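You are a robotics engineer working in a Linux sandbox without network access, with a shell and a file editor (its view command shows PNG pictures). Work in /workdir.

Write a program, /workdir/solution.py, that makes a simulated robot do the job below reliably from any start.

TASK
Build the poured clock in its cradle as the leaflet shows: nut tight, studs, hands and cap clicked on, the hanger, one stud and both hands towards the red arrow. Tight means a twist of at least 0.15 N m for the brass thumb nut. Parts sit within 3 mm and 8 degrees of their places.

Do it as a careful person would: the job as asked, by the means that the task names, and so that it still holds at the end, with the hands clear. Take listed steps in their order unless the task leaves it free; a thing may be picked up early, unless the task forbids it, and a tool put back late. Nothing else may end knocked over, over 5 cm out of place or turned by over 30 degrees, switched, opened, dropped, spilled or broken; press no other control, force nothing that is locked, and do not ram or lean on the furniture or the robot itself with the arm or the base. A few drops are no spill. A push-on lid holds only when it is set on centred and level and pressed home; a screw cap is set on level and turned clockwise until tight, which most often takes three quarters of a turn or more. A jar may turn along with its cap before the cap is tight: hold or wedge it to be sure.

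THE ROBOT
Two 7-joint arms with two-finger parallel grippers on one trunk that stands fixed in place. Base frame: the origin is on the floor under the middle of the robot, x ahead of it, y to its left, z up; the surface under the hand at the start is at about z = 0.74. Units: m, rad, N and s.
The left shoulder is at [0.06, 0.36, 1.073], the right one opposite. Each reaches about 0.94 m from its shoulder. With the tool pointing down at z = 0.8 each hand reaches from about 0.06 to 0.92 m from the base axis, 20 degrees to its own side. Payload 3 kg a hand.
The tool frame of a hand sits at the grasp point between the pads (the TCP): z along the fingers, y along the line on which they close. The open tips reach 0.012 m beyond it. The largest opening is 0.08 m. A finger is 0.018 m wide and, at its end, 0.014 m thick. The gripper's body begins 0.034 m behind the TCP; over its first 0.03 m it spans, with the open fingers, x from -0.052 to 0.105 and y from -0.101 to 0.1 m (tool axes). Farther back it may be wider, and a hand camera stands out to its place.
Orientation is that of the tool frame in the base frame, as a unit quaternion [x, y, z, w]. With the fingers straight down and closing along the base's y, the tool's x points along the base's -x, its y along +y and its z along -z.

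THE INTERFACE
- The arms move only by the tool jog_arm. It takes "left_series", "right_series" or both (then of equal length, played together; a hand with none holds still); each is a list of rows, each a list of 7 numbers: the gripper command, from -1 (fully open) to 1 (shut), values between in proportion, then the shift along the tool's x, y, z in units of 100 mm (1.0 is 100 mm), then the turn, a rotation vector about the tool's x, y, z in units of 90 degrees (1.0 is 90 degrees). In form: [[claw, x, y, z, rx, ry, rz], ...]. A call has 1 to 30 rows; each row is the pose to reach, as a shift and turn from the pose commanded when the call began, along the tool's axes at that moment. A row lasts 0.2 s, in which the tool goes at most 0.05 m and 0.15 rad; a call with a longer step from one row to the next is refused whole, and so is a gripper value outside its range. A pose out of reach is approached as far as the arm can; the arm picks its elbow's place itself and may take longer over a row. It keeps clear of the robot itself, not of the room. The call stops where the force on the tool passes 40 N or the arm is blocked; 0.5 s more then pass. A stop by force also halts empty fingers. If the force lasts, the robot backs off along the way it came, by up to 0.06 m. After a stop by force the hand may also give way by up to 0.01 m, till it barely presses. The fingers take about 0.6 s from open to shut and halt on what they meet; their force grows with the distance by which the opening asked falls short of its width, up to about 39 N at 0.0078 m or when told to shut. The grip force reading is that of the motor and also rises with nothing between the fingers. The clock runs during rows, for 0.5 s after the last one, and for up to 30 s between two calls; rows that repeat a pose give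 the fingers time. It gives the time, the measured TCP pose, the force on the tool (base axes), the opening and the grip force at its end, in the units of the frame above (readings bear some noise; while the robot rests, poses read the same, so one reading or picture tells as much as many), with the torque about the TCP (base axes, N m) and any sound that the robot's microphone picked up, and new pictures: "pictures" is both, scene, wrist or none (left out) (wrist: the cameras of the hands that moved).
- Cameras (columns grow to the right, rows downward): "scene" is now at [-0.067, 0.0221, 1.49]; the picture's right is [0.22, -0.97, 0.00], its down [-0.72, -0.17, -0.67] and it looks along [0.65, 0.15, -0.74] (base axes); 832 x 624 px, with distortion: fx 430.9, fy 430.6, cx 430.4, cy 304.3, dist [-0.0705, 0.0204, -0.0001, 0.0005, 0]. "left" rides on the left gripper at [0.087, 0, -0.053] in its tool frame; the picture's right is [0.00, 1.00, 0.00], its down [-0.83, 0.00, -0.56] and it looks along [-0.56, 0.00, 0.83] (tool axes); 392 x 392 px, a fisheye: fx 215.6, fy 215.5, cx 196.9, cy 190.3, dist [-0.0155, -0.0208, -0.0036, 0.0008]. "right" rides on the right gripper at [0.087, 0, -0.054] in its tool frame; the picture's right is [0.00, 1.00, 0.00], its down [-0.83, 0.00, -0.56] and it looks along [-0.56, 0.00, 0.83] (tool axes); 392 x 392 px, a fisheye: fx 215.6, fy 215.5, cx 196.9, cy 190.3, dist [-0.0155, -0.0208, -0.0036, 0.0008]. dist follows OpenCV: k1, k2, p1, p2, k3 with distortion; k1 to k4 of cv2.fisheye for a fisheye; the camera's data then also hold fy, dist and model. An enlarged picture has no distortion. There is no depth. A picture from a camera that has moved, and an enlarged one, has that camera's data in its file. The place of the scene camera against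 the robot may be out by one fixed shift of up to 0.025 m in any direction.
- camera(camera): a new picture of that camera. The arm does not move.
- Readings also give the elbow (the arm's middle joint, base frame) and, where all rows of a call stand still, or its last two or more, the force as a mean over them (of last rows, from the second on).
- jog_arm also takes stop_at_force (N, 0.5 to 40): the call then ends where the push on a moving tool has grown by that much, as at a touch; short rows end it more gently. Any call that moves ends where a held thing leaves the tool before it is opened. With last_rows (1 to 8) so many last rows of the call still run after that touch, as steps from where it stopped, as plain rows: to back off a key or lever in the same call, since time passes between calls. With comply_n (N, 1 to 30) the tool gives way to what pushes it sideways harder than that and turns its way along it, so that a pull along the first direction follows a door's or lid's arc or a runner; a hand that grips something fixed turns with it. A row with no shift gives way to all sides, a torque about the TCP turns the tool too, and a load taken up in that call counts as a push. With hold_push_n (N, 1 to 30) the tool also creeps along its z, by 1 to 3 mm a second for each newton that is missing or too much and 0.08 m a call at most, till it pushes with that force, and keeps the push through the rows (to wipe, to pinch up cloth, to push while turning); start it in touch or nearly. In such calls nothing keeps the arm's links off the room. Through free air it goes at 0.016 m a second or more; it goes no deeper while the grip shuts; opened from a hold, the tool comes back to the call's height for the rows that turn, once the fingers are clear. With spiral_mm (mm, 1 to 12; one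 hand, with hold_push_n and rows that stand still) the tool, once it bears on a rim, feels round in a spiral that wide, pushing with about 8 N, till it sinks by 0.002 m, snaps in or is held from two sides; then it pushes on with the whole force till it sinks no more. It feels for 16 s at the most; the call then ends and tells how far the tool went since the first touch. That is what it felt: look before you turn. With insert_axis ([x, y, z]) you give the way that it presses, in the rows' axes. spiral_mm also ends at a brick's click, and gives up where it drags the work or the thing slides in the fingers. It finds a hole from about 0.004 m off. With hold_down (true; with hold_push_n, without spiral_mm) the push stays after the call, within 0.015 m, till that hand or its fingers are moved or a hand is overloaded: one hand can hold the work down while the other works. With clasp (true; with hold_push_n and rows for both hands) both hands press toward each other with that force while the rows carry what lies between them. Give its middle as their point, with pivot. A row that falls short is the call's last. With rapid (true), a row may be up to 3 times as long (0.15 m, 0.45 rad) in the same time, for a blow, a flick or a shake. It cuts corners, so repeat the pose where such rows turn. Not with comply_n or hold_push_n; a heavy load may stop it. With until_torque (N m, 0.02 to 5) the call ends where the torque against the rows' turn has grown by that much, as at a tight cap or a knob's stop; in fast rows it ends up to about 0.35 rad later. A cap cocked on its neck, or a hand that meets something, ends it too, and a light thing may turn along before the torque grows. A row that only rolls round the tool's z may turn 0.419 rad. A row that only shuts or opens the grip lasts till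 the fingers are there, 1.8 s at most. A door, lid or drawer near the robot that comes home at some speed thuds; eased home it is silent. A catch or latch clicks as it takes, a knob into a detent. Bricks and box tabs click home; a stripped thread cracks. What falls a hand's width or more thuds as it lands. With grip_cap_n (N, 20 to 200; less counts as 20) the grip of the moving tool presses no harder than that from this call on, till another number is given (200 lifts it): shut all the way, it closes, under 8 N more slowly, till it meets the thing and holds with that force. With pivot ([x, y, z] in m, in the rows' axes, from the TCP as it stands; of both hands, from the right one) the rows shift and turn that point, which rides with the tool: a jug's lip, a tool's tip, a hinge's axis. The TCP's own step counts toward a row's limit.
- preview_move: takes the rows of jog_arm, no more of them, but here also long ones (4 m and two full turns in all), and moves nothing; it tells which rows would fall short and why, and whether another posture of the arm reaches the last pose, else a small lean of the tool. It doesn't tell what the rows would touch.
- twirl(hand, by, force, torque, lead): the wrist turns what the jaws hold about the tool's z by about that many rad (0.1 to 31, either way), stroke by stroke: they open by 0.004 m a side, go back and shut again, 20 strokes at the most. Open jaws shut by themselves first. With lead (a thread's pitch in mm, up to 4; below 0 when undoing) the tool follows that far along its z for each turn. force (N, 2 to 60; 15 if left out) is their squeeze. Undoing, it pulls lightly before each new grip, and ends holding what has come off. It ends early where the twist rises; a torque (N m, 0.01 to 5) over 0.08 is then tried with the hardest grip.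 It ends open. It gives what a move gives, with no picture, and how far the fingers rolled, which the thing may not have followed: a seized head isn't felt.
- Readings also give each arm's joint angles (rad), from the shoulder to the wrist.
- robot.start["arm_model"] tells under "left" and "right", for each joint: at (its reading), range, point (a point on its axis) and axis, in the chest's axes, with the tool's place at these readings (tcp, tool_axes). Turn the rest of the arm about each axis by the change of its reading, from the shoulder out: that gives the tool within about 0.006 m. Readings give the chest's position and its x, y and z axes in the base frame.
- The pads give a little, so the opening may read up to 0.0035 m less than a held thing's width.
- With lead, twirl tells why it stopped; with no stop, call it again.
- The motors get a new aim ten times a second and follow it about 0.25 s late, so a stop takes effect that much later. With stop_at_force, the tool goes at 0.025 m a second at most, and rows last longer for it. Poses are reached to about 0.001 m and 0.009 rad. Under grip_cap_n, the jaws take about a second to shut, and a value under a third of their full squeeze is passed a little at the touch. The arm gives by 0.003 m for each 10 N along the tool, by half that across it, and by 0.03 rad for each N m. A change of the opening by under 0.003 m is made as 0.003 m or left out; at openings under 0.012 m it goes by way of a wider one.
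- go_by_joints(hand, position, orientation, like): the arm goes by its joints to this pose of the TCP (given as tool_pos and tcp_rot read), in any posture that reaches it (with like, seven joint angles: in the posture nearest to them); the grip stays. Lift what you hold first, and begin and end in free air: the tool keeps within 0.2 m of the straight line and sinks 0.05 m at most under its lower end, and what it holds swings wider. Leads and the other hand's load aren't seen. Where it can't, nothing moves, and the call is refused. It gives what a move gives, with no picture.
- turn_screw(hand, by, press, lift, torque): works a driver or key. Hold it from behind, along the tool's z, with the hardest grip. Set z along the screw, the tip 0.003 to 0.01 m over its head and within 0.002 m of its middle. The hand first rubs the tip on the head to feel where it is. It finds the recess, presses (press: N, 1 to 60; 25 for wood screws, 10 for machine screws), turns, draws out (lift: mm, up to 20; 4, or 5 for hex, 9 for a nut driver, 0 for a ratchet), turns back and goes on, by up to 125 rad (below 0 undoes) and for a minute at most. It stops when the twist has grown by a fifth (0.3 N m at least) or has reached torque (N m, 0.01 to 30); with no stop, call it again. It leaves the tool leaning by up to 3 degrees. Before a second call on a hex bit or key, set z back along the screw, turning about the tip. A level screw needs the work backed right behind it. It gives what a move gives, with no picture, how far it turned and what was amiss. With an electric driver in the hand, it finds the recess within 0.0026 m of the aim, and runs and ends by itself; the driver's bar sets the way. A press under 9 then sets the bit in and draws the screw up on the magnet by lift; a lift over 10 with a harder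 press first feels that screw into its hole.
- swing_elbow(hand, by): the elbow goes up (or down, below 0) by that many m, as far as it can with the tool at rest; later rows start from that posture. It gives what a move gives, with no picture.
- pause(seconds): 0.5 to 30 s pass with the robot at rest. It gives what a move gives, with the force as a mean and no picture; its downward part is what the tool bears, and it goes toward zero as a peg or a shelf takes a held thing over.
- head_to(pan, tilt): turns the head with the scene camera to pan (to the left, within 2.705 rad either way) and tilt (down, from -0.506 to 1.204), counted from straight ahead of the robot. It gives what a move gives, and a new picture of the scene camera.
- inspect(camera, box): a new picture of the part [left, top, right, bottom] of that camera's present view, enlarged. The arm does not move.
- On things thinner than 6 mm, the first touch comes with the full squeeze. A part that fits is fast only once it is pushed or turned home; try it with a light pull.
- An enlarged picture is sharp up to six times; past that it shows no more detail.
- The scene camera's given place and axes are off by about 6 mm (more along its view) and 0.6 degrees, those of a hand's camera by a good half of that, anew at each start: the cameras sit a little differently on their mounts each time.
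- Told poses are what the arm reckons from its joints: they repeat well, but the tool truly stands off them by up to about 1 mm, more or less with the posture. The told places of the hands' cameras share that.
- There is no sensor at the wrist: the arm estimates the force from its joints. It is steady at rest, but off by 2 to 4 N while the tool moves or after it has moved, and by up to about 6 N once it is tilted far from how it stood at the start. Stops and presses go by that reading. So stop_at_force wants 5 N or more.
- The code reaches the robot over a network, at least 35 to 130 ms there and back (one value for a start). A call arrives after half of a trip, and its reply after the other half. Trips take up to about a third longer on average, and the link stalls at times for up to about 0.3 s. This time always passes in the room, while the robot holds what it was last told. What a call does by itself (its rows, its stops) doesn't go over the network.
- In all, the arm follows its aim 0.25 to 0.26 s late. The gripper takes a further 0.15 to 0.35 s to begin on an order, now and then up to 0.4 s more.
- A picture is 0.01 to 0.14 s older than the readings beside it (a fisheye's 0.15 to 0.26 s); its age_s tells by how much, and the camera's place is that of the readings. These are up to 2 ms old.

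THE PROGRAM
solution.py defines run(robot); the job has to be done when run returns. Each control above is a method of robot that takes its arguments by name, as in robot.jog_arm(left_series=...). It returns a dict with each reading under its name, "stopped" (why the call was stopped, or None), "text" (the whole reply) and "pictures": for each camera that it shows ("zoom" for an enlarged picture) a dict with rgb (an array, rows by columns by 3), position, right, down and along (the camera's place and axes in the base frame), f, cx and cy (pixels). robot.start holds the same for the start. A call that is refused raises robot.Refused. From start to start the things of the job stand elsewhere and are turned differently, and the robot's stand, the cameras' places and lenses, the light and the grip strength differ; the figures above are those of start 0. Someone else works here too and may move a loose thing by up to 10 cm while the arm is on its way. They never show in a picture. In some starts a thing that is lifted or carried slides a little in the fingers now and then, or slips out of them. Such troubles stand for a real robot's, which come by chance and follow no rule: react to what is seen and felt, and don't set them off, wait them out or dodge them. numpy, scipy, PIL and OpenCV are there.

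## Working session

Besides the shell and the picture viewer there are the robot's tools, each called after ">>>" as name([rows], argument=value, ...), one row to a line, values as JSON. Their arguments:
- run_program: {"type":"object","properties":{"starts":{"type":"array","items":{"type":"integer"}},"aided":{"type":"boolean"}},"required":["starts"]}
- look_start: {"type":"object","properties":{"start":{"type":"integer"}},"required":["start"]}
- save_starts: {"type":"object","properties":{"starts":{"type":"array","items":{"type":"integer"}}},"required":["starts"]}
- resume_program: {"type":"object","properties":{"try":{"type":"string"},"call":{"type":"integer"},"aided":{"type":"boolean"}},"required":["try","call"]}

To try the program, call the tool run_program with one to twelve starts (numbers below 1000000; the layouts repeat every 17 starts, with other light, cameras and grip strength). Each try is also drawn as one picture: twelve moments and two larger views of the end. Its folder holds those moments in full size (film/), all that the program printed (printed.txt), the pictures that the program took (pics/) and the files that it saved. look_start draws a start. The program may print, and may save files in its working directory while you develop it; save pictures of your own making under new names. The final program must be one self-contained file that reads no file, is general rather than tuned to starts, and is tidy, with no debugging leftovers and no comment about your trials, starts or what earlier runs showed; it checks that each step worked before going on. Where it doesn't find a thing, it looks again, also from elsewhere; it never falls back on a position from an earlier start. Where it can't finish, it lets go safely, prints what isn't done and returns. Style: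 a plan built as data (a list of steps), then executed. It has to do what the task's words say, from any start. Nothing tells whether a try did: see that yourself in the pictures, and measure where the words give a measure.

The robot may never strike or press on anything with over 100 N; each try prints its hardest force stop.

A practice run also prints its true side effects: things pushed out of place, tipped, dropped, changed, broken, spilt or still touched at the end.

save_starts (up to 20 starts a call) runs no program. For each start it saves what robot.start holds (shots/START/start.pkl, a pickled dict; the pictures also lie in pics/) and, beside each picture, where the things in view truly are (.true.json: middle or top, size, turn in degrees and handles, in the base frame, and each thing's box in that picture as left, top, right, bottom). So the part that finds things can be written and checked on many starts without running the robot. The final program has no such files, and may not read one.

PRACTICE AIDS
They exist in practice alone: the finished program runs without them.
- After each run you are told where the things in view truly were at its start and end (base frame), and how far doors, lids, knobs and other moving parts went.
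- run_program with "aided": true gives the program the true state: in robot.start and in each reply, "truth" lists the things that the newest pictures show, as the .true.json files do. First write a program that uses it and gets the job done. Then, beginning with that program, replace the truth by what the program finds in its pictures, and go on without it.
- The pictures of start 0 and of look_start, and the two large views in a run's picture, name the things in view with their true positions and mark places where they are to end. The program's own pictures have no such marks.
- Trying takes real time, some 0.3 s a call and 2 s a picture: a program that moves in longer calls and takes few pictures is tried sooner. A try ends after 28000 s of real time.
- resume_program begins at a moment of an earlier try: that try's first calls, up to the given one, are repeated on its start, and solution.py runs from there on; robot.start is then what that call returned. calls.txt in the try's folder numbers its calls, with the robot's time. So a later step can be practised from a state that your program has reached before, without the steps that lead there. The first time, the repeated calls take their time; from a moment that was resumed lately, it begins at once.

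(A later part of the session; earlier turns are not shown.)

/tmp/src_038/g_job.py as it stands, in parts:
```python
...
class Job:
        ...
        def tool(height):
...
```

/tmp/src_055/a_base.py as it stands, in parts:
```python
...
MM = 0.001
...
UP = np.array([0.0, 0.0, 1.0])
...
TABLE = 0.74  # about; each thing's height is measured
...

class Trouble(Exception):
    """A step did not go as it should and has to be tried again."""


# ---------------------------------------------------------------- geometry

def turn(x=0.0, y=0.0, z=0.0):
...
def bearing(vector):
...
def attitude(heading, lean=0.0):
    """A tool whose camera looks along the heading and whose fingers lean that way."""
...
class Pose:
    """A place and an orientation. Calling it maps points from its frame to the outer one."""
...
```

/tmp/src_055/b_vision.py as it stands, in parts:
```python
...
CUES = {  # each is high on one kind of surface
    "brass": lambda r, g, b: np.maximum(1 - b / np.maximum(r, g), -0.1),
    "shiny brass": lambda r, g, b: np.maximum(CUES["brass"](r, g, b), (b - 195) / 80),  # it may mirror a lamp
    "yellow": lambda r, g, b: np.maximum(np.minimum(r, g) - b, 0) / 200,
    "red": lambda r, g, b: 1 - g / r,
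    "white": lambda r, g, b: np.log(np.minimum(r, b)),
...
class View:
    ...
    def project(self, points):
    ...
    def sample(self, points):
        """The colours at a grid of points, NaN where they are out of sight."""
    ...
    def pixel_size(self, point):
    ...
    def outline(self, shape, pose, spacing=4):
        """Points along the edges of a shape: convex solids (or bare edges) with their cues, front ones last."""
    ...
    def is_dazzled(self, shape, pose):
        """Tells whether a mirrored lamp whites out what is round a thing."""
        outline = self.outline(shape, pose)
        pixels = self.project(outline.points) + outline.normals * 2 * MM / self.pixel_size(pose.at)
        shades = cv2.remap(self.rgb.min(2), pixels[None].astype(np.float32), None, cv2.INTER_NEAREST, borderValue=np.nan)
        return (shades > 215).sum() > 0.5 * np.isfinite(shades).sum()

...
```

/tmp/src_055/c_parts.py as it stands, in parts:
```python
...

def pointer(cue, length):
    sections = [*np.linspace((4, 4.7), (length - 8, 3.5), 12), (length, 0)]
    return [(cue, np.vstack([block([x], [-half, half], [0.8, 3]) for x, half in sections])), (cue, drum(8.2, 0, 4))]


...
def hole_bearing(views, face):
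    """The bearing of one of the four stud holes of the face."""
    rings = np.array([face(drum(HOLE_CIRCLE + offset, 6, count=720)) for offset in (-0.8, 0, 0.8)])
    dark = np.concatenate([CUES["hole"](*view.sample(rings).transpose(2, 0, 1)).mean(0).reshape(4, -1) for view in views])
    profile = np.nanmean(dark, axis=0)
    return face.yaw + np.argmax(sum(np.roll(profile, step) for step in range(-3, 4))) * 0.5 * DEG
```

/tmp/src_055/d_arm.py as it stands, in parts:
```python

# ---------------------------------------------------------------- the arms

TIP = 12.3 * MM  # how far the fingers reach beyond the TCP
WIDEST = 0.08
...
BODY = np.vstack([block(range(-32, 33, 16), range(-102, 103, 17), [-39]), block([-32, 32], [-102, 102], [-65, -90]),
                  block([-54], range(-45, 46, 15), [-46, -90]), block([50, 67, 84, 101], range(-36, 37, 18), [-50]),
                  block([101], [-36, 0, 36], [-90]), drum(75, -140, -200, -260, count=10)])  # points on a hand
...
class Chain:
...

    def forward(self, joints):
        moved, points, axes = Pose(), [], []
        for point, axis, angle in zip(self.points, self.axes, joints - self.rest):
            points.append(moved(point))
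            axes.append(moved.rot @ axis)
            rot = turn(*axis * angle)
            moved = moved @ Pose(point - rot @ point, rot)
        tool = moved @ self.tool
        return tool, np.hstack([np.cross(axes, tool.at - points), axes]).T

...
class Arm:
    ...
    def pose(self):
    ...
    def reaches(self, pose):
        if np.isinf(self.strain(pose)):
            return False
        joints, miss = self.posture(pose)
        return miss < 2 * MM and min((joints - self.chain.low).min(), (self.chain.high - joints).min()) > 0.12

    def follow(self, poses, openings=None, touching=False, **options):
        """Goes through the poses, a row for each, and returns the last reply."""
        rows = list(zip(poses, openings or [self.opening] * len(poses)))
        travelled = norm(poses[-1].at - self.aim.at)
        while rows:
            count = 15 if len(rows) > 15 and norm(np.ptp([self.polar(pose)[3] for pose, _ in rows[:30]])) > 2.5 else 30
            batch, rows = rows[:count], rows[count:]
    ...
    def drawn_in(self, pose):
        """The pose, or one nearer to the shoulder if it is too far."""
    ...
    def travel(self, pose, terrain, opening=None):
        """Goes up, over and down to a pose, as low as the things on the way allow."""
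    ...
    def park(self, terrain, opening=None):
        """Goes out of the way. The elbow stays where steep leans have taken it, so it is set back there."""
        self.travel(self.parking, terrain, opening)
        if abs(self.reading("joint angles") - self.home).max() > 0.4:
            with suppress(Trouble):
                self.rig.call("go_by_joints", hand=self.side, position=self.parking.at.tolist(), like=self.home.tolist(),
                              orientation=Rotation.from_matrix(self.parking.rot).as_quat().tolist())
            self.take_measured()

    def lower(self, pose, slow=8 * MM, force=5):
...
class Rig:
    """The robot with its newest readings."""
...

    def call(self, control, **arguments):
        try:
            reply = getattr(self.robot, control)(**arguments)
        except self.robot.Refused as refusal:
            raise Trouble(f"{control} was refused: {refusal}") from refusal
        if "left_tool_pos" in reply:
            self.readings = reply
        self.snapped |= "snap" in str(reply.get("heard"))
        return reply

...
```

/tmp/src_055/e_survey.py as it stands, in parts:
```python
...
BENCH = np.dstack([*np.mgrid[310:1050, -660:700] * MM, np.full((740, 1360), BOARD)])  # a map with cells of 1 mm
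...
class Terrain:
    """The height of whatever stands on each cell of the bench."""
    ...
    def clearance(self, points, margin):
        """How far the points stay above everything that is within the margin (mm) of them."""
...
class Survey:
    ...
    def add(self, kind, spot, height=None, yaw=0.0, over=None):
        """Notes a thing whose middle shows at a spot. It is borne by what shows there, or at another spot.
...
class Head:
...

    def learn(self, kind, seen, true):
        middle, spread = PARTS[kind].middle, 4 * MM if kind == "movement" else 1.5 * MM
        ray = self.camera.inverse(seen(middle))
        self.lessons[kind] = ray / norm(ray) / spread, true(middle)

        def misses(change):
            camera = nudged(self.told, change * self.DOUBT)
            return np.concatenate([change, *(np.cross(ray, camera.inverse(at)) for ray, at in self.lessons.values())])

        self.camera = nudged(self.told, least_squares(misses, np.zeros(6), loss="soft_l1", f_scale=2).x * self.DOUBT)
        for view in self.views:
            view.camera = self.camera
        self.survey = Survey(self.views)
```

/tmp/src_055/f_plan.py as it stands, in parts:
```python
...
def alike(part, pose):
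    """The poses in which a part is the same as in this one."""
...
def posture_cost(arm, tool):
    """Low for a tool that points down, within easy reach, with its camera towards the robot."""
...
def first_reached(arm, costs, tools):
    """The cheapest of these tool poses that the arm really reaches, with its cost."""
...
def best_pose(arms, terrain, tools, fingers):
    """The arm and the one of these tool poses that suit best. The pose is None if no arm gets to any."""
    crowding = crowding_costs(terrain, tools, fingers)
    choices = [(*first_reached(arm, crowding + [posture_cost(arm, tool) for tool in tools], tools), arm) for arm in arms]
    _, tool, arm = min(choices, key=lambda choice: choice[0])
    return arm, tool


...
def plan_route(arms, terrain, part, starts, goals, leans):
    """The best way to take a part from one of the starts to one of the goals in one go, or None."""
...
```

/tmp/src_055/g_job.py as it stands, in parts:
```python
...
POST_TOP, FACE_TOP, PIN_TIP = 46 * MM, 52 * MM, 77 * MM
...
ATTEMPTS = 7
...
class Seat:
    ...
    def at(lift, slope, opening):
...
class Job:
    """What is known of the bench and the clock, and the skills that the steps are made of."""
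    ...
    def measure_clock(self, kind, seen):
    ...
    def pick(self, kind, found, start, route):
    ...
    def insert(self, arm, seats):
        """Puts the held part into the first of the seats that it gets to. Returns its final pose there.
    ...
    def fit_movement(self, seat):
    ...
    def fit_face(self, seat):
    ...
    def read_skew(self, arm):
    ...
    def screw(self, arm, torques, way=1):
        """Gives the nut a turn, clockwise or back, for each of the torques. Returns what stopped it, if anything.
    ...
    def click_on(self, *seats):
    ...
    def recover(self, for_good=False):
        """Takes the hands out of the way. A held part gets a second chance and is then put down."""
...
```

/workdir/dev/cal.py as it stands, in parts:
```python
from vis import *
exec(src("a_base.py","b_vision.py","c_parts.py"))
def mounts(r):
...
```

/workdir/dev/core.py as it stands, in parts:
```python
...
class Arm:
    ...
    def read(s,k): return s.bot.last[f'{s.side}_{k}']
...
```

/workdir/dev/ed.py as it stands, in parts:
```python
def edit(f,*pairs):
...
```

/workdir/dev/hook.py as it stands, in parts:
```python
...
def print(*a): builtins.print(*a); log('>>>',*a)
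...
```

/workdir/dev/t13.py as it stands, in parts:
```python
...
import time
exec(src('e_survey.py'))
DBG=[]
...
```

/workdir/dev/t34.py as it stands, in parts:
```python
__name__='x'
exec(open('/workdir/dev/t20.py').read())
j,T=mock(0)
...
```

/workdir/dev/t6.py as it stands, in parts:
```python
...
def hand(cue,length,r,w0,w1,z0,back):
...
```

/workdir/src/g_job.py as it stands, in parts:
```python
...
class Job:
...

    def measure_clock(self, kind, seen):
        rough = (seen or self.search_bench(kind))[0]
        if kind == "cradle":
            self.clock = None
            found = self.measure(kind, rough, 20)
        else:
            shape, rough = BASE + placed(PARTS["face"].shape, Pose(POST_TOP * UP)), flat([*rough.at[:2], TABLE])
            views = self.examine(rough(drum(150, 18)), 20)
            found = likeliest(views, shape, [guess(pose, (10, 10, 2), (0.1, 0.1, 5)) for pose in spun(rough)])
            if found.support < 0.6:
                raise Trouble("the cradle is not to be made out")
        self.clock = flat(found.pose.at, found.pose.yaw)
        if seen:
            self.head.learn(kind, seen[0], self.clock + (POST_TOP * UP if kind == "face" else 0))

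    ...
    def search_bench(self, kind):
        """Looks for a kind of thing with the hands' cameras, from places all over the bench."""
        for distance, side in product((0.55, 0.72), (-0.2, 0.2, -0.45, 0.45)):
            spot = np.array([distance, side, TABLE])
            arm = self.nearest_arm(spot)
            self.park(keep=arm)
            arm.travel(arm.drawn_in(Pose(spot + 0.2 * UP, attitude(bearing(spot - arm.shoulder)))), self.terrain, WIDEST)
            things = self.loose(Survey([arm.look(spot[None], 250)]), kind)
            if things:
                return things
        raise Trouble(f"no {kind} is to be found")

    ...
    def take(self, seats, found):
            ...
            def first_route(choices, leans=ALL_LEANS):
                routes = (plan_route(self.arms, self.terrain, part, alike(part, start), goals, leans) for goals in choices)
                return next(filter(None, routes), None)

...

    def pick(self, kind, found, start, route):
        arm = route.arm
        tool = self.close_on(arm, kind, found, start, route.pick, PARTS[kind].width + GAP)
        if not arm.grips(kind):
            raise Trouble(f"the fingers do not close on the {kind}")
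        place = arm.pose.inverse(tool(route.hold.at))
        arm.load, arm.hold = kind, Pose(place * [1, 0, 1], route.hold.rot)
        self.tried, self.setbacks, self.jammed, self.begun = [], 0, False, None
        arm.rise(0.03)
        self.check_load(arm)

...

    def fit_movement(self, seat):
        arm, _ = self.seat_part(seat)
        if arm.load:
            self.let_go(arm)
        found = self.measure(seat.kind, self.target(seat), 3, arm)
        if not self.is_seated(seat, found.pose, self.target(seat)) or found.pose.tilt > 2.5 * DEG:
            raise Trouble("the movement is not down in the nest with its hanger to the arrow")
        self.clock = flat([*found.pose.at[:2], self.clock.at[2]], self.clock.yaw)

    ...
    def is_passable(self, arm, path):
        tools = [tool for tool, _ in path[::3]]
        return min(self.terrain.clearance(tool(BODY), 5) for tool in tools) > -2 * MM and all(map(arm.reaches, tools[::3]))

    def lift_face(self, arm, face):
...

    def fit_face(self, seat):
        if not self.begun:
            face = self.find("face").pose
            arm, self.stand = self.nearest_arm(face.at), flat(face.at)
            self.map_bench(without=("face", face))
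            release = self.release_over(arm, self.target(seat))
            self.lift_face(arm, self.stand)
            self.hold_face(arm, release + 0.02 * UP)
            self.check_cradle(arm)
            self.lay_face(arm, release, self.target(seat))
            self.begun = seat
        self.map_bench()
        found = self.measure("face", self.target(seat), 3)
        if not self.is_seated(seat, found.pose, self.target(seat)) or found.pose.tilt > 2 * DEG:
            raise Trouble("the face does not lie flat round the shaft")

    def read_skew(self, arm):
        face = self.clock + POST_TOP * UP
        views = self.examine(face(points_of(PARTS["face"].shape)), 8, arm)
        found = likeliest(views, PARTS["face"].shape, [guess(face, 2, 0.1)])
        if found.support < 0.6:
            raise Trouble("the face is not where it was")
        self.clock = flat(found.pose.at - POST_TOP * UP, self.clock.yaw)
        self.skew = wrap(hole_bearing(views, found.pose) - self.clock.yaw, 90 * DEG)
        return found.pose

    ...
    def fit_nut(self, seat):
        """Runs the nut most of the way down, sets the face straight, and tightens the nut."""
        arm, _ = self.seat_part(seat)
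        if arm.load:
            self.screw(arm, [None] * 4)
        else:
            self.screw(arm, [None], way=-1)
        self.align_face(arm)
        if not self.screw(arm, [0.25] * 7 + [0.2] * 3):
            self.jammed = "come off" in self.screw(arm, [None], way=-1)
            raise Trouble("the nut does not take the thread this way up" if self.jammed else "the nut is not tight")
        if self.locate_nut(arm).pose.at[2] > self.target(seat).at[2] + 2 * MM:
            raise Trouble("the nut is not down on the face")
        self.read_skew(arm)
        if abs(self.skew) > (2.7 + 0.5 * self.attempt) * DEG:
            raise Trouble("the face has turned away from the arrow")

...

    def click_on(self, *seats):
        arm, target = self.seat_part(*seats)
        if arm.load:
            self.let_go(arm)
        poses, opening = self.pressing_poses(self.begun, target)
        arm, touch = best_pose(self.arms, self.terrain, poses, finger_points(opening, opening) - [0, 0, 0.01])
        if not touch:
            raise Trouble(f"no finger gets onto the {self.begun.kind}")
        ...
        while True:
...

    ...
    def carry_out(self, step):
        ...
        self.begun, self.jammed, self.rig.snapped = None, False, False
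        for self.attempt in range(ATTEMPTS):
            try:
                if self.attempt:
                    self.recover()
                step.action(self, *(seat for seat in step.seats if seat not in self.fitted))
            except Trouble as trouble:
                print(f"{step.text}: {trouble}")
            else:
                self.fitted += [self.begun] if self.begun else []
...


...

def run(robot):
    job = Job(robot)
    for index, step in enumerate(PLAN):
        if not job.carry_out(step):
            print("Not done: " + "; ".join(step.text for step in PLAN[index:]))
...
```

View /tmp/m.png

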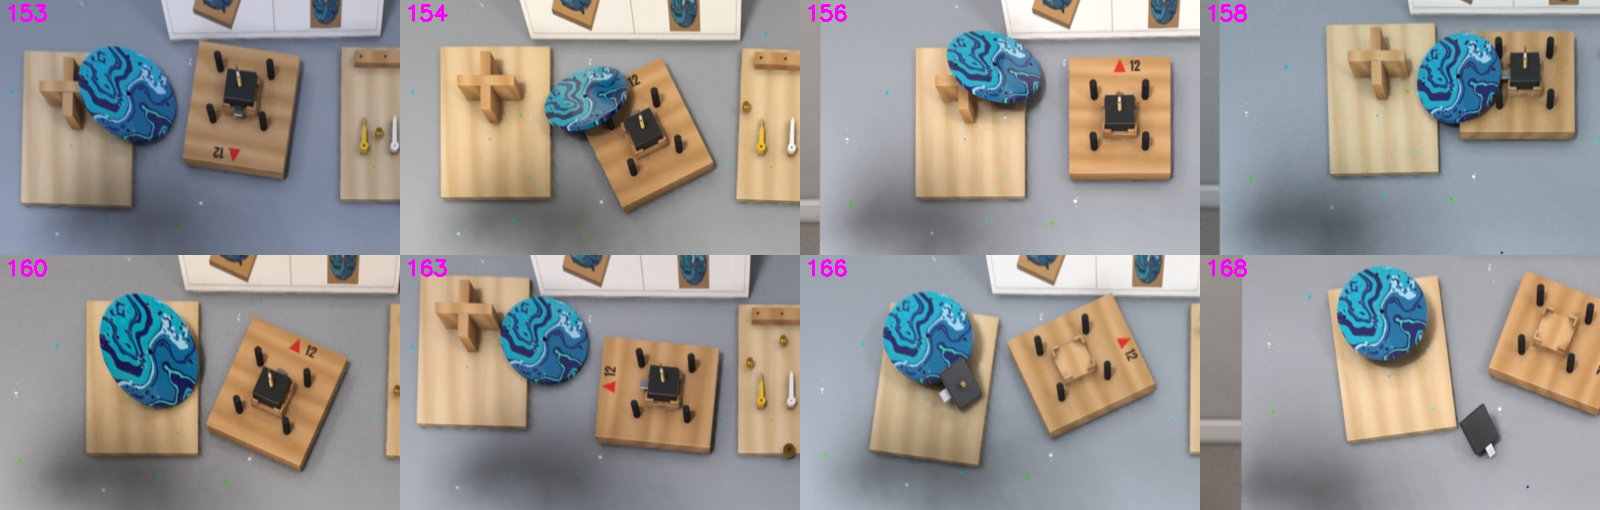

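```bash
cd /workdir; cat dev/ed.py; python3 - <<'E'
import re,ast
src=open('src/g_job.py').read(); lines=src.split('\n'); tree=ast.parse(src)
job=[n for n in tree.body if isinstance(n,ast.ClassDef) and n.name=='Job'][0]
M={n.name:'\n'.join(lines[n.lineno-1:n.end_lineno]) for n in job.body if isinstance(n,ast.FunctionDef)}
head='\n'.join(lines[:job.lineno-1]); tail='\n'.join(lines[job.end_lineno:])
used=set()
def ms(names):
    out=[]
    for n in names.split():
        if n.startswith('#'): out.append('    # '+'-'*60+' '+n[1:].replace('_',' '))
        else: out.append(M[n]); used.add(n)
    return '\n\n'.join(out)
obs='''class Observer:
    """What is known of the bench and the clock, and the ways of finding it out."""

    def __init__(self, robot):
        self.rig = Rig(robot)
        self.arms = self.rig.arms
        self.head = self.clock = self.stand = None  # the stand is where the face was taken from
        self.perches = {}  # where the clock hands lay at first
        self.terrain = Terrain(np.full(BENCH.shape[:2], TABLE + PIN_TIP))
        self.skew = 0.0  # the turn of the face against the arrow
        self.fitted, self.tried = [], []  # the seats that are done, and where parts were sought in vain
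        self.attempt = 0

'''+ms('get_ready park has target #from_afar survey_bench is_where_it_was measure_clock loose map_bench #from_close_by stations nearest_arm examine measure search_bench failures_at find sight spot check_load see_load #at_the_clock check_cradle read_skew locate_nut look_into is_seated glance')
han='''class Handler(Observer):
    """The ways of taking parts, of putting them into their seats, and of getting rid of them again."""

    def __init__(self, robot):
        super().__init__(robot)
        self.begun = None  # the seat whose part is on its way in
        self.jammed = False  # whether that part has to come out again
        self.setbacks = 0  # how often the held part has failed to go in

'''+ms('#taking free_spot stopovers detours rests grounded take shift_clear close_on pick #placing let_go put_down insert seat_part #carrying_the_face is_passable lift_face release_over hold_face lay_face #getting_out_of_trouble set_aside recover')
jb='''class Job(Handler):
    """The actions that the plan is made of. Each checks its result and raises Trouble if that is wrong."""

'''+ms('carry_out #movement_and_face fit_movement fit_face align_face #the_nut screw fit_nut #studs,_hands_and_cap pressing_poses press click_on')
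print(set(M)-used)
open('src/g_job.py','w').write(head+'\n'+obs+'\n\n\n'+han+'\n\n\n'+jb+'\n'+tail)
E
python3 - <<'E'
import sys; sys.path.insert(0,'/workdir/dev')
from ed import edit
edit('a_base.py',
('''class Trouble(Exception):
    """A step did not go as it should and has to be tried again."""
''','''class Trouble(Exception):
    """A step did not go as it should and has to be tried again."""


TROUBLES = (Trouble, ValueError, cv2.error)  # the other two come of fitting to a picture that shows nothing of use
'''))
edit('b_vision.py',
('''        pixels = self.project(outline.points) + outline.normals * 2 * MM / self.pixel_size(pose.at)
        shades = cv2.remap(self.rgb.min(2), pixels[None].astype(np.float32), None, cv2.INTER_NEAREST, borderValue=np.nan)
''','''        pixels = np.float32([self.project(outline.points) + outline.normals * 2 * MM / self.pixel_size(pose.at)])
        shades = cv2.remap(self.rgb.min(2), pixels, None, cv2.INTER_NEAREST, borderValue=np.nan)
'''))
edit('c_parts.py',
('''    dark = np.concatenate([CUES["hole"](*view.sample(rings).transpose(2, 0, 1)).mean(0).reshape(4, -1) for view in views])
    profile = np.nanmean(dark, axis=0)
''','''    quarters = [CUES["hole"](*cv2.split(view.sample(rings))).mean(0).reshape(4, -1) for view in views]
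    profile = np.nanmean(np.concatenate(quarters), axis=0)
'''),
('''def pointer(cue, length):
''','''def pointer(cue, length):
    """The shape of a clock hand."""
'''))
edit('d_arm.py',
('''

# ---------------------------------------------------------------- the arms''' if False else '''# ---------------------------------------------------------------- the arms''','''
# ---------------------------------------------------------------- the arms'''),
('''                self.rig.call("go_by_joints", hand=self.side, position=self.parking.at.tolist(), like=self.home.tolist(),
                              orientation=Rotation.from_matrix(self.parking.rot).as_quat().tolist())
''','''                self.rig.call("go_by_joints", hand=self.side, position=self.parking.at.tolist(),
                              orientation=Rotation.from_matrix(self.parking.rot).as_quat().tolist(),
                              like=self.home.tolist())
'''),
('''    def forward(self, joints):
''','''    def forward(self, joints):
        """The tool's pose at these joint angles, and the Jacobian there."""
'''),
('''    def call(self, control, **arguments):
''','''    def call(self, control, **arguments):
        """Uses a control of the robot, and notes the readings and whether a part was heard to snap in."""
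'''))
edit('e_survey.py',
('''    def learn(self, kind, seen, true):
''','''    def learn(self, kind, seen, true):
        """Corrects the camera's place by a thing that was seen in one pose and measured in another."""
'''))
edit('f_plan.py',
('''    choices = [(*first_reached(arm, crowding + [posture_cost(arm, tool) for tool in tools], tools), arm) for arm in arms]
''','''    choices = [(*first_reached(arm, crowding + [posture_cost(arm, tool) for tool in tools], tools), arm)
               for arm in arms]
'''))
edit('g_job.py',
('''            arm.travel(arm.drawn_in(Pose(spot + 0.2 * UP, attitude(bearing(spot - arm.shoulder)))), self.terrain, WIDEST)
''','''            above = Pose(spot + 0.2 * UP, attitude(bearing(spot - arm.shoulder)))
            arm.travel(arm.drawn_in(above), self.terrain, WIDEST)
'''),
('''                routes = (plan_route(self.arms, self.terrain, part, alike(part, start), goals, leans) for goals in choices)
''','''                starts = alike(part, start)
                routes = (plan_route(self.arms, self.terrain, part, starts, goals, leans) for goals in choices)
'''),
('''        return min(self.terrain.clearance(tool(BODY), 5) for tool in tools) > -2 * MM and all(map(arm.reaches, tools[::3]))
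''','''        room = min(self.terrain.clearance(tool(BODY), 5) for tool in tools)
        return room > -2 * MM and all(map(arm.reaches, tools[::3]))
'''),
('''    def measure_clock(self, kind, seen):
''','''    def measure_clock(self, kind, seen):
        """Measures the cradle, which is found by the face once that covers it."""
'''),
('''    def pick(self, kind, found, start, route):
''','''    def pick(self, kind, found, start, route):
        """Lifts a part with the grasp of a route."""
'''),
('''    def fit_movement(self, seat):
''','''    def fit_movement(self, seat):
        """Sets the movement into the nest. Its shaft is the middle of the clock from then on."""
'''),
('''    def fit_face(self, seat):
''','''    def fit_face(self, seat):
        """Carries the face from its stand onto the posts, turned as it comes."""
'''),
('''    def read_skew(self, arm):
''','''    def read_skew(self, arm):
        """Measures the face on the cradle and how its stud holes stand to the arrow. Returns its pose."""
'''),
('''    def click_on(self, *seats):
''','''    def click_on(self, *seats):
        """Puts a part into one of the seats and presses it until it is heard to snap in."""
'''),
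('''        if not self.screw(arm, [0.25] * 7 + [0.2] * 3):
''','''        if "twist" not in self.screw(arm, [0.25] * 7 + [0.2] * 3):
'''),
('''        for self.attempt in range(ATTEMPTS):
            try:
                if self.attempt:
''','''        for attempt in range(ATTEMPTS):
            self.attempt = attempt
            try:
                if attempt:
'''),
('''            except Trouble as trouble:
                print(f"{step.text}: {trouble}")
''','''            except TROUBLES as trouble:
                print(f"{step.text}: {trouble}")
'''),
('''        return False

    # ---''','''        return False

    def finish(self):
        """Leaves both hands empty and clear of the bench."""
        for _ in range(3):
            with suppress(*TROUBLES):
                self.recover(for_good=True)
                return

    # ---'''),
('''def run(robot):
    job = Job(robot)
''','''def run(robot):
    """Carries out the plan, as far as that can be done."""
    job = Job(robot)
'''),
('''    with suppress(Trouble):
        job.recover(for_good=True)
''','''    job.finish()
'''))
E
dev/mk final; python3 -m py_compile solution.py; rm -rf __pycache__; awk 'length>120' solution.py | wc -l; grep -n -B4 "^# ------" solution.py | grep -c . ; python3 - <<'E'
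import re
s=open('/workdir/solution.py').read()
print([ (s[:m.start()].count('\n'), len(m.group(1))) for m in re.finditer(r'(\n+)# -----',s)])
print(len(re.findall(r'\n\n\n\n',s)))
E
grep -n "^class \|^    # ----" src/g_job.py
```

```text
def edit(f,*pairs):
    f='/workdir/src/'+f if '/' not in f else f
    s=open(f).read()
    for p in pairs:
        assert s.count(p[0])==1,(s.count(p[0]),p[0])
        if len(p)==2: s=s.replace(*p)
        else:
            i=s.index(p[0]); j=s.index(p[1],i); s=s[:i]+p[2]+s[j:]
    open(f,'w').write(s)
{'__init__'}
0
41
[(27, 3), (116, 4), (286, 3), (425, 3), (713, 3), (896, 3), (1018, 3)]
1
15:class Seat:
81:class Observer:
113:    # ------------------------------------------------------------ from afar
176:    # ------------------------------------------------------------ from close by
298:    # ------------------------------------------------------------ at the clock
354:class Handler(Observer):
363:    # ------------------------------------------------------------ taking
469:    # ------------------------------------------------------------ placing
537:    # ------------------------------------------------------------ carrying the face
604:    # ------------------------------------------------------------ getting out of trouble
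635:class Job(Handler):
661:    # ------------------------------------------------------------ movement and face
705:    # ------------------------------------------------------------ the nut
751:    # ------------------------------------------------------------ studs, hands and cap
```

```bash
cd /workdir; python3 - <<'E'
import glob
for f in sorted(glob.glob('src/*.py')):
    s=open(f).read().strip('\n')+'\n'
    open(f,'w').write(s if 'a_base' in f else '\n\n'+s)
E
dev/mk 10
```

```text
(no output)
```

>>> run_program(starts=[212,213,214,215,216,217,218,219,220,221,222,223], aided=true)

```text
start 212: the program ran to its end; ended at 1219 s after 660 calls; force stops 21, the hardest at 52 N; side effects: none; picture: runs/056_start212/film.png
truly, at the start (base frame, m): clock cradle middle [0.756, 0.108, 0.763], turned -14.0 degrees; black clock movement middle [0.503, 0.332, 0.768], turned 131.0 degrees; poured clock face middle [0.745, 0.414, 0.782], turned -96.0 degrees; brass thumb nut middle [0.592, -0.137, 0.753], turned -121.0 degrees; short yellow hand middle [0.681, -0.125, 0.759], turned -89.0 degrees; long white hand middle [0.691, -0.184, 0.759], turned -89.0 degrees; clock hand board middle [0.72, -0.189, 0.749], turned -89.0 degrees; clock face board middle [0.695, 0.419, 0.759], turned -96.0 degrees
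truly, at the end (base frame, m): clock cradle middle [0.756, 0.107, 0.763], turned -14.0 degrees; black clock movement middle [0.756, 0.1, 0.794], turned -14.0 degrees; poured clock face middle [0.754, 0.092, 0.789], turned -104.0 degrees; brass thumb nut middle [0.754, 0.092, 0.796], turned -111.0 degrees; brass hour stud middle [0.823, 0.074, 0.795], turned 38.0 degrees; short yellow hand middle [0.681, -0.125, 0.759], turned -89.0 degrees; long white hand middle [0.691, -0.184, 0.759], turned -89.0 degrees
first stud clicked in: the stud does not click
first stud clicked in: the stud does not click
first stud clicked in: the stud does not click
first stud clicked in: the stud does not click
first stud clicked in: the stud does not click
first stud clicked in: the stud does not click
first stud clicked in: the stud does not click
Not done: first stud clicked in; second stud clicked in; third stud clicked in; fourth stud clicked in; yellow hand clicked on, to the arrow; white hand clicked on, to the arrow; cap clicked on

start 213: the program ran to its end; ended at 1109 s after 504 calls; force stops 1, the hardest at 40 N; side effects: none; picture: runs/056_start213/film.png
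truly, at the start (base frame, m): clock cradle middle [0.697, -0.055, 0.763], turned 77.0 degrees; black clock movement middle [0.531, 0.182, 0.773], turned 7.0 degrees; poured clock face middle [0.728, 0.261, 0.782], turned -89.0 degrees; brass thumb nut middle [0.527, -0.252, 0.753], turned -3.0 degrees; brass hour stud middle [0.692, -0.357, 0.756], turned -123.0 degrees; brass hour stud middle [0.738, -0.37, 0.756], turned 172.0 degrees; brass hour stud middle [0.754, -0.221, 0.746], turned -38.0 degrees; brass hour stud middle [0.683, -0.323, 0.756], turned 32.0 degrees; short yellow hand middle [0.627, -0.297, 0.759], turned -93.0 degrees; long white hand middle [0.633, -0.357, 0.759], turned -93.0 degrees; red centre cap middle [0.745, -0.337, 0.753], turned -70.0 degrees; clock face board middle [0.678, 0.261, 0.759], turned -89.0 degrees; clock hand board middle [0.661, -0.364, 0.749], turned -93.0 degrees; clock leaflet middle [0.95, -0.053, 0.873], turned -89.0 degrees
truly, at the end (base frame, m): clock cradle middle [0.698, -0.055, 0.763], turned 77.0 degrees; black clock movement middle [0.704, -0.056, 0.794], turned 76.0 degrees; poured clock face middle [0.712, -0.058, 0.789], turned -106.0 degrees; brass thumb nut middle [0.712, -0.058, 0.796], turned -8.0 degrees; brass hour stud middle [0.731, 0.01, 0.794], turned -92.0 degrees; brass hour stud middle [0.644, -0.038, 0.794], turned 161.0 degrees; brass hour stud middle [0.692, -0.126, 0.794], turned -106.0 degrees; brass hour stud middle [0.78, -0.078, 0.794], turned 91.0 degrees; short yellow hand middle [0.695, -0.054, 0.805], turned 76.0 degrees; long white hand middle [0.686, -0.052, 0.811], turned 76.0 degrees; red centre cap middle [0.712, -0.058, 0.818], turned -40.0 degrees; clock hand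 board middle [0.661, -0.364, 0.749], turned -93.0 degrees
fourth stud clicked in: the right arm was stopped: stopped in row 1 (right hand): the force on the tool passed its limit at 40 N (the readings are from after the stop); the commanded pose is now the measured one
The clock is built.

start 214: the program ran to its end; ended at 1071 s after 490 calls; force stops 0; side effects: none; picture: runs/056_start214/film.png
truly, at the start (base frame, m): clock cradle middle [0.638, 0.122, 0.763], turned -5.0 degrees; black clock movement middle [0.562, 0.411, 0.77], turned 97.0 degrees; poured clock face middle [0.781, 0.493, 0.782], turned -91.0 degrees; brass thumb nut middle [0.529, -0.141, 0.753], turned -79.0 degrees; brass hour stud middle [0.62, -0.19, 0.756], turned -174.0 degrees; brass hour stud middle [0.7, -0.062, 0.756], turned -64.0 degrees; brass hour stud middle [0.745, -0.128, 0.756], turned 147.0 degrees; short yellow hand middle [0.64, -0.085, 0.759], turned -90.0 degrees; long white hand middle [0.649, -0.145, 0.759], turned -90.0 degrees; red centre cap middle [0.712, -0.209, 0.753], turned -26.0 degrees; clock hand board middle [0.678, -0.15, 0.749], turned -90.0 degrees; clock leaflet middle [0.943, 0.15, 0.873], turned -90.0 degrees; clock face board middle [0.731, 0.494, 0.759], turned -91.0 degrees
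truly, at the end (base frame, m): clock cradle middle [0.638, 0.122, 0.763], turned -5.0 degrees; black clock movement middle [0.637, 0.116, 0.794], turned -5.0 degrees; poured clock face middle [0.636, 0.107, 0.789], turned -94.0 degrees; brass thumb nut middle [0.636, 0.107, 0.796], turned -89.0 degrees; brass hour stud middle [0.707, 0.102, 0.794], turned -150.0 degrees; brass hour stud middle [0.641, 0.178, 0.794], turned -99.0 degrees; brass hour stud middle [0.631, 0.037, 0.794], turned 169.0 degrees; brass hour stud middle [0.565, 0.113, 0.794], turned -98.0 degrees; short yellow hand middle [0.639, 0.125, 0.805], turned -7.0 degrees; long white hand middle [0.639, 0.134, 0.811], turned -6.0 degrees; red centre cap middle [0.636, 0.107, 0.818], turned -2.0 degrees
The clock is built.

start 215: the program ran to its end; ended at 1431 s after 683 calls; force stops 0; side effects: none; picture: runs/056_start215/film.png
truly, at the start (base frame, m): clock cradle middle [0.649, 0.102, 0.763], turned -85.0 degrees; black clock movement middle [0.545, 0.289, 0.773], turned -170.0 degrees; poured clock face middle [0.709, 0.389, 0.782], turned -84.0 degrees; brass thumb nut middle [0.524, -0.13, 0.749], turned 75.0 degrees; brass hour stud middle [0.71, -0.155, 0.756], turned 13.0 degrees; brass hour stud middle [0.822, -0.264, 0.756], turned -55.0 degrees; brass hour stud middle [0.679, -0.396, 0.746], turned -4.0 degrees; brass hour stud middle [0.705, -0.298, 0.756], turned -17.0 degrees; short yellow hand middle [0.64, -0.185, 0.759], turned -90.0 degrees; long white hand middle [0.649, -0.245, 0.759], turned -90.0 degrees; red centre cap middle [0.787, -0.351, 0.753], turned 172.0 degrees; clock hand board middle [0.678, -0.25, 0.749], turned -90.0 degrees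; clock face board middle [0.659, 0.384, 0.759], turned -84.0 degrees; clock leaflet middle [0.942, 0.06, 0.873], turned -90.0 degrees
truly, at the end (base frame, m): clock cradle middle [0.649, 0.102, 0.763], turned -85.0 degrees; black clock movement middle [0.643, 0.102, 0.794], turned -85.0 degrees; poured clock face middle [0.633, 0.102, 0.789], turned -87.0 degrees; brass thumb nut middle [0.634, 0.101, 0.796], turned 92.0 degrees; brass hour stud middle [0.637, 0.031, 0.794], turned -99.0 degrees; brass hour stud middle [0.562, 0.098, 0.794], turned 30.0 degrees; brass hour stud middle [0.63, 0.173, 0.794], turned -132.0 degrees; brass hour stud middle [0.704, 0.105, 0.794], turned 14.0 degrees; short yellow hand middle [0.652, 0.103, 0.805], turned -84.0 degrees; long white hand middle [0.661, -0.199, 0.751], turned -90.0 degrees; red centre cap middle [0.787, -0.35, 0.753], turned 172.0 degrees; clock face board middle [0.659, 0.384, 0.759], turned -84.0 degrees
first stud clicked in: the stud is not where it was seen
first stud clicked in: the stud and its place are not seen where they were
first stud clicked in: the stud has slipped out of the fingers
fourth stud clicked in: the stud has slipped out of the fingers
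white hand clicked on, to the arrow: the white hand has slipped out of the fingers
white hand clicked on, to the arrow: something is in the way at the white hand
white hand clicked on, to the arrow: something is in the way at the white hand
white hand clicked on, to the arrow: something is in the way at the white hand
white hand clicked on, to the arrow: something is in the way at the white hand
white hand clicked on, to the arrow: something is in the way at the white hand
white hand clicked on, to the arrow: something is in the way at the white hand
Not done: white hand clicked on, to the arrow; cap clicked on

start 216: the program ran to its end; ended at 1037 s after 482 calls; force stops 0; side effects: none; picture: runs/056_start216/film.png
truly, at the start (base frame, m): clock cradle middle [0.728, 0.0, 0.763], turned -90.0 degrees; black clock movement middle [0.472, 0.232, 0.768], turned 122.0 degrees; poured clock face middle [0.727, 0.294, 0.782], turned -102.0 degrees; brass thumb nut middle [0.548, -0.191, 0.744], turned -34.0 degrees; brass hour stud middle [0.786, -0.294, 0.756], turned -70.0 degrees; brass hour stud middle [0.799, -0.254, 0.756], turned 16.0 degrees; brass hour stud middle [0.886, -0.368, 0.747], turned 159.0 degrees; brass hour stud middle [0.791, -0.182, 0.747], turned -144.0 degrees; short yellow hand middle [0.69, -0.235, 0.759], turned -90.0 degrees; long white hand middle [0.699, -0.295, 0.759], turned -90.0 degrees; red centre cap middle [0.796, -0.214, 0.753], turned -63.0 degrees; clock face board middle [0.679, 0.304, 0.759], turned -102.0 degrees; clock hand board middle [0.728, -0.3, 0.749], turned -90.0 degrees; clock leaflet middle [0.993, 0.0, 0.873], turned -90.0 degrees
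truly, at the end (base frame, m): clock cradle middle [0.728, 0.0, 0.763], turned -90.0 degrees; black clock movement middle [0.722, 0.001, 0.794], turned -90.0 degrees; poured clock face middle [0.713, 0.0, 0.789], turned -93.0 degrees; brass thumb nut middle [0.713, 0.001, 0.796], turned -38.0 degrees; brass hour stud middle [0.716, 0.071, 0.794], turned -71.0 degrees; brass hour stud middle [0.71, -0.071, 0.794], turned 7.0 degrees; brass hour stud middle [0.642, 0.003, 0.794], turned -171.0 degrees; brass hour stud middle [0.784, -0.003, 0.794], turned 156.0 degrees; short yellow hand middle [0.731, 0.001, 0.805], turned -89.0 degrees; long white hand middle [0.74, 0.0, 0.811], turned -91.0 degrees; red centre cap middle [0.713, 0.001, 0.818], turned -48.0 degrees
The clock is built.

start 217: the program ran to its end; ended at 1105 s after 500 calls; force stops 0; side effects: none; picture: runs/056_start217/film.png
truly, at the start (base frame, m): clock cradle middle [0.694, 0.079, 0.763], turned -154.0 degrees; black clock movement middle [0.523, 0.412, 0.773], turned 82.0 degrees; poured clock face middle [0.709, 0.368, 0.782], turned -97.0 degrees; brass thumb nut middle [0.514, -0.317, 0.744], turned -164.0 degrees; brass hour stud middle [0.767, -0.166, 0.756], turned 10.0 degrees; brass hour stud middle [0.719, -0.337, 0.756], turned 12.0 degrees; brass hour stud middle [0.691, -0.216, 0.756], turned -100.0 degrees; brass hour stud middle [0.682, -0.279, 0.756], turned -177.0 degrees; short yellow hand middle [0.64, -0.185, 0.759], turned -90.0 degrees; long white hand middle [0.649, -0.245, 0.759], turned -90.0 degrees; clock hand board middle [0.678, -0.25, 0.749], turned -90.0 degrees; clock face board middle [0.66, 0.374, 0.759], turned -97.0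 degrees; clock leaflet middle [0.943, 0.05, 0.873], turned -90.0 degrees
truly, at the end (base frame, m): clock cradle middle [0.694, 0.079, 0.763], turned -154.0 degrees; black clock movement middle [0.69, 0.085, 0.794], turned -154.0 degrees; poured clock face middle [0.686, 0.092, 0.789], turned -64.0 degrees; brass thumb nut middle [0.687, 0.093, 0.796], turned -158.0 degrees; brass hour stud middle [0.655, 0.156, 0.794], turned 64.0 degrees; brass hour stud middle [0.622, 0.062, 0.794], turned 53.0 degrees; brass hour stud middle [0.75, 0.123, 0.794], turned -113.0 degrees; brass hour stud middle [0.717, 0.028, 0.794], turned -109.0 degrees; short yellow hand middle [0.695, 0.077, 0.805], turned -153.0 degrees; long white hand middle [0.698, 0.069, 0.811], turned -154.0 degrees; red centre cap middle [0.687, 0.093, 0.818], turned 113.0 degrees; clock face board middle [0.66, 0.374, 0.759], turned -97.0 degrees
movement into the nest, hanger to the arrow: the movement has slipped out of the fingers
The clock is built.

start 218: the program ran to its end; ended at 1032 s after 491 calls; force stops 1, the hardest at 42 N; side effects: none; picture: runs/056_start218/film.png
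truly, at the start (base frame, m): clock cradle middle [0.727, -0.038, 0.763], turned 79.0 degrees; black clock movement middle [0.56, 0.28, 0.773], turned 158.0 degrees; poured clock face middle [0.734, 0.273, 0.782], turned -78.0 degrees; brass thumb nut middle [0.448, -0.242, 0.744], turned -168.0 degrees; brass hour stud middle [0.788, -0.258, 0.756], turned -174.0 degrees; brass hour stud middle [0.687, -0.333, 0.756], turned -61.0 degrees; brass hour stud middle [0.891, -0.422, 0.747], turned 115.0 degrees; brass hour stud middle [0.819, -0.318, 0.756], turned 61.0 degrees; short yellow hand middle [0.69, -0.235, 0.759], turned -90.0 degrees; long white hand middle [0.699, -0.295, 0.759], turned -90.0 degrees; red centre cap middle [0.854, -0.407, 0.753], turned 22.0 degrees; clock hand board middle [0.728, -0.3, 0.749], turned -90.0 degrees; clock face board middle [0.685, 0.263, 0.759], turned -78.0 degrees
truly, at the end (base frame, m): clock cradle middle [0.728, -0.038, 0.763], turned 79.0 degrees; black clock movement middle [0.733, -0.038, 0.794], turned 79.0 degrees; poured clock face middle [0.742, -0.04, 0.789], turned -104.0 degrees; brass thumb nut middle [0.742, -0.04, 0.796], turned 174.0 degrees; brass hour stud middle [0.759, 0.029, 0.794], turned -158.0 degrees; brass hour stud middle [0.811, -0.057, 0.794], turned 1.0 degrees; brass hour stud middle [0.673, -0.023, 0.794], turned 147.0 degrees; brass hour stud middle [0.725, -0.109, 0.794], turned 81.0 degrees; short yellow hand middle [0.724, -0.037, 0.805], turned 79.0 degrees; long white hand middle [0.716, -0.035, 0.811], turned 78.0 degrees; red centre cap middle [0.742, -0.04, 0.818], turned -171.0 degrees
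cap clicked on: the cap has slipped out of the fingers
The clock is built.

start 219: the program ran to its end; ended at 1189 s after 550 calls; force stops 1, the hardest at 40 N; side effects: none; picture: runs/056_start219/film.png
truly, at the start (base frame, m): clock cradle middle [0.741, -0.081, 0.763], turned 160.0 degrees; black clock movement middle [0.621, 0.129, 0.773], turned -173.0 degrees; poured clock face middle [0.766, 0.261, 0.782], turned -82.0 degrees; brass thumb nut middle [0.684, -0.314, 0.753], turned -167.0 degrees; brass hour stud middle [0.813, -0.485, 0.747], turned -30.0 degrees; brass hour stud middle [0.867, -0.398, 0.756], turned 32.0 degrees; brass hour stud middle [0.759, -0.397, 0.756], turned -141.0 degrees; brass hour stud middle [0.794, -0.426, 0.756], turned -117.0 degrees; short yellow hand middle [0.74, -0.285, 0.759], turned -90.0 degrees; long white hand middle [0.749, -0.345, 0.759], turned -90.0 degrees; red centre cap middle [0.805, -0.302, 0.753], turned -47.0 degrees
truly, at the end (base frame, m): clock cradle middle [0.741, -0.081, 0.763], turned 159.0 degrees; black clock movement middle [0.743, -0.075, 0.794], turned 160.0 degrees; poured clock face middle [0.746, -0.067, 0.789], turned -111.0 degrees; brass thumb nut middle [0.746, -0.066, 0.796], turned -161.0 degrees; brass hour stud middle [0.721, -0.133, 0.794], turned -108.0 degrees; brass hour stud middle [0.68, -0.042, 0.794], turned 57.0 degrees; brass hour stud middle [0.813, -0.092, 0.794], turned -114.0 degrees; brass hour stud middle [0.771, 0.0, 0.794], turned -78.0 degrees; short yellow hand middle [0.74, -0.083, 0.805], turned 160.0 degrees; long white hand middle [0.737, -0.092, 0.811], turned 159.0 degrees; red centre cap middle [0.746, -0.066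, 0.818], turned -21.0 degrees
first stud clicked in: the right arm was stopped: stopped in row 1 (right hand): the force on the tool passed its limit at 40 N (the readings are from after the stop); the commanded pose is now the measured one
first stud clicked in: the stud has slipped out of the fingers
The clock is built.

start 220: the program ran to its end; ended at 1135 s after 478 calls; force stops 0; side effects: none; picture: runs/056_start220/film.png
truly, at the start (base frame, m): clock cradle middle [0.639, 0.116, 0.763], turned 103.0 degrees; black clock movement middle [0.529, 0.363, 0.773], turned 109.0 degrees; poured clock face middle [0.698, 0.428, 0.782], turned -94.0 degrees; brass thumb nut middle [0.546, -0.061, 0.753], turned -43.0 degrees; brass hour stud middle [0.647, -0.171, 0.756], turned -105.0 degrees; brass hour stud middle [0.682, -0.248, 0.756], turned -118.0 degrees; brass hour stud middle [0.694, -0.038, 0.756], turned 65.0 degrees; brass hour stud middle [0.723, -0.246, 0.756], turned 151.0 degrees; short yellow hand middle [0.623, -0.08, 0.759], turned -87.0 degrees; long white hand middle [0.635, -0.139, 0.759], turned -87.0 degrees; red centre cap middle [0.75, -0.148, 0.753], turned -75.0 degrees; clock face board middle [0.648, 0.431, 0.759], turned -94.0 degrees; clock hand board middle [0.664, -0.143, 0.749], turned -87.0 degrees; clock leaflet middle [0.938, 0.152, 0.873], turned -92.0 degrees
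truly, at the end (base frame, m): clock cradle middle [0.639, 0.116, 0.763], turned 103.0 degrees; black clock movement middle [0.645, 0.117, 0.794], turned 103.0 degrees; poured clock face middle [0.653, 0.119, 0.789], turned -80.0 degrees; brass thumb nut middle [0.654, 0.119, 0.796], turned -34.0 degrees; brass hour stud middle [0.723, 0.132, 0.794], turned -49.0 degrees; brass hour stud middle [0.641, 0.189, 0.794], turned -93.0 degrees; brass hour stud middle [0.666, 0.049, 0.794], turned 65.0 degrees; brass hour stud middle [0.584, 0.107, 0.794], turned 177.0 degrees; short yellow hand middle [0.636, 0.115, 0.805], turned 103.0 degrees; long white hand middle [0.627, 0.112, 0.811], turned 104.0 degrees; red centre cap middle [0.654, 0.119, 0.818], turned -46.0 degrees; clock face board middle [0.648, 0.431, 0.759], turned -94.0 degrees
The clock is built.

start 221: the program ran to its end; ended at 1092 s after 581 calls; force stops 18, the hardest at 53 N; side effects: none; picture: runs/056_start221/film.png
truly, at the start (base frame, m): clock cradle middle [0.697, 0.156, 0.763], turned 82.0 degrees; black clock movement middle [0.519, 0.473, 0.773], turned 141.0 degrees; poured clock face middle [0.715, 0.483, 0.782], turned -91.0 degrees; brass thumb nut middle [0.518, -0.181, 0.749], turned -162.0 degrees; brass hour stud middle [0.682, -0.274, 0.747], turned 53.0 degrees; brass hour stud middle [0.643, -0.219, 0.756], turned 173.0 degrees; brass hour stud middle [0.749, -0.214, 0.756], turned 124.0 degrees; brass hour stud middle [0.65, -0.114, 0.756], turned -118.0 degrees; short yellow hand middle [0.64, -0.085, 0.759], turned -90.0 degrees; long white hand middle [0.649, -0.145, 0.759], turned -90.0 degrees; red centre cap middle [0.696, -0.203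, 0.753], turned -131.0 degrees; clock hand board middle [0.678, -0.15, 0.749], turned -90.0 degrees; clock face board middle [0.665, 0.485, 0.759], turned -91.0 degrees; clock leaflet middle [0.946, 0.095, 0.873], turned -89.0 degrees
truly, at the end (base frame, m): clock cradle middle [0.698, 0.156, 0.763], turned 82.0 degrees; black clock movement middle [0.705, 0.155, 0.794], turned 82.0 degrees; poured clock face middle [0.714, 0.154, 0.789], turned -101.0 degrees; brass thumb nut middle [0.713, 0.154, 0.796], turned 141.0 degrees; brass hour stud middle [0.682, -0.274, 0.747], turned 53.0 degrees; brass hour stud middle [0.783, 0.14, 0.795], turned -141.0 degrees; brass hour stud middle [0.749, -0.214, 0.756], turned 124.0 degrees; brass hour stud middle [0.707, -0.104, 0.756], turned -82.0 degrees; short yellow hand middle [0.64, -0.085, 0.759], turned -90.0 degrees; long white hand middle [0.649, -0.145, 0.759], turned -90.0 degrees; red centre cap middle [0.696, -0.203, 0.753], turned -131.0 degrees; clock face board middle [0.665, 0.485, 0.759], turned -91.0 degrees
first stud clicked in: the stud is not where it was seen
first stud clicked in: the stud does not click
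first stud clicked in: the stud does not click
first stud clicked in: the stud does not click
first stud clicked in: the stud does not click
first stud clicked in: the stud does not click
first stud clicked in: the stud does not click
Not done: first stud clicked in; second stud clicked in; third stud clicked in; fourth stud clicked in; yellow hand clicked on, to the arrow; white hand clicked on, to the arrow; cap clicked on

start 222: the program ran to its end; ended at 1033 s after 474 calls; force stops 0; side effects: none; picture: runs/056_start222/film.png
truly, at the start (base frame, m): clock cradle middle [0.645, 0.154, 0.763], turned -64.0 degrees; black clock movement middle [0.381, 0.334, 0.764], turned 19.0 degrees; poured clock face middle [0.728, 0.45, 0.782], turned -90.0 degrees; brass thumb nut middle [0.571, -0.244, 0.753], turned 12.0 degrees; brass hour stud middle [0.72, -0.219, 0.756], turned -16.0 degrees; brass hour stud middle [0.697, -0.051, 0.756], turned 0.0 degrees; brass hour stud middle [0.617, -0.249, 0.756], turned 145.0 degrees; brass hour stud middle [0.74, -0.298, 0.746], turned 28.0 degrees; short yellow hand middle [0.634, -0.081, 0.759], turned -92.0 degrees; long white hand middle [0.641, -0.142, 0.759], turned -92.0 degrees; red centre cap middle [0.842, -0.233, 0.744], turned 88.0 degrees; clock face board middle [0.678, 0.45, 0.759], turned -90.0 degrees; clock leaflet middle [0.941, 0.169, 0.873], turned -90.0 degrees; clock hand board middle [0.669, -0.148, 0.749], turned -92.0 degrees
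truly, at the end (base frame, m): clock cradle middle [0.646, 0.153, 0.763], turned -64.0 degrees; black clock movement middle [0.64, 0.15, 0.794], turned -63.0 degrees; poured clock face middle [0.632, 0.146, 0.789], turned -63.0 degrees; brass thumb nut middle [0.632, 0.146, 0.796], turned 23.0 degrees; brass hour stud middle [0.6, 0.21, 0.794], turned 11.0 degrees; brass hour stud middle [0.664, 0.083, 0.794], turned 10.0 degrees; brass hour stud middle [0.695, 0.178, 0.794], turned 171.0 degrees; brass hour stud middle [0.569, 0.115, 0.794], turned -153.0 degrees; short yellow hand middle [0.648, 0.154, 0.805], turned -65.0 degrees; long white hand middle [0.656, 0.158, 0.811], turned -64.0 degrees; red centre cap middle [0.632, 0.146, 0.818], turned 114.0 degrees; clock face board middle [0.678, 0.45, 0.759], turned -90.0 degrees
movement into the nest, hanger to the arrow: the movement is not down in the nest with its hanger to the arrow
The clock is built.

start 223: the program ran to its end; ended at 1331 s after 550 calls; force stops 0; side effects: none; picture: runs/056_start223/film.png
truly, at the start (base frame, m): clock cradle middle [0.724, 0.07, 0.763], turned -105.0 degrees; black clock movement middle [0.605, 0.279, 0.773], turned 65.0 degrees; poured clock face middle [0.76, 0.345, 0.782], turned -85.0 degrees; brass thumb nut middle [0.632, -0.375, 0.75], turned -14.0 degrees; brass hour stud middle [0.741, -0.201, 0.756], turned 4.0 degrees; short yellow hand middle [0.675, -0.188, 0.759], turned -86.0 degrees; long white hand middle [0.689, -0.248, 0.759], turned -86.0 degrees; clock hand board middle [0.718, -0.25, 0.749], turned -86.0 degrees; clock face board middle [0.71, 0.341, 0.759], turned -85.0 degrees
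truly, at the end (base frame, m): clock cradle middle [0.724, 0.07, 0.763], turned -105.0 degrees; black clock movement middle [0.718, 0.073, 0.794], turned -105.0 degrees; poured clock face middle [0.709, 0.076, 0.789], turned -107.0 degrees; brass thumb nut middle [0.709, 0.075, 0.796], turned -65.0 degrees; brass hour stud middle [0.688, 0.008, 0.794], turned 113.0 degrees; brass hour stud middle [0.641, 0.097, 0.794], turned 121.0 degrees; brass hour stud middle [0.777, 0.056, 0.794], turned -74.0 degrees; brass hour stud middle [0.729, 0.144, 0.794], turned -14.0 degrees; short yellow hand middle [0.726, 0.071, 0.805], turned -105.0 degrees; long white hand middle [0.735, 0.068, 0.811], turned -105.0 degrees; red centre cap middle [0.709, 0.075, 0.818], turned -134.0 degrees
nut tight, a stud hole to the arrow: the nut has slipped out of the fingers
first stud clicked in: the stud is not where it was seen
The clock is built.
```

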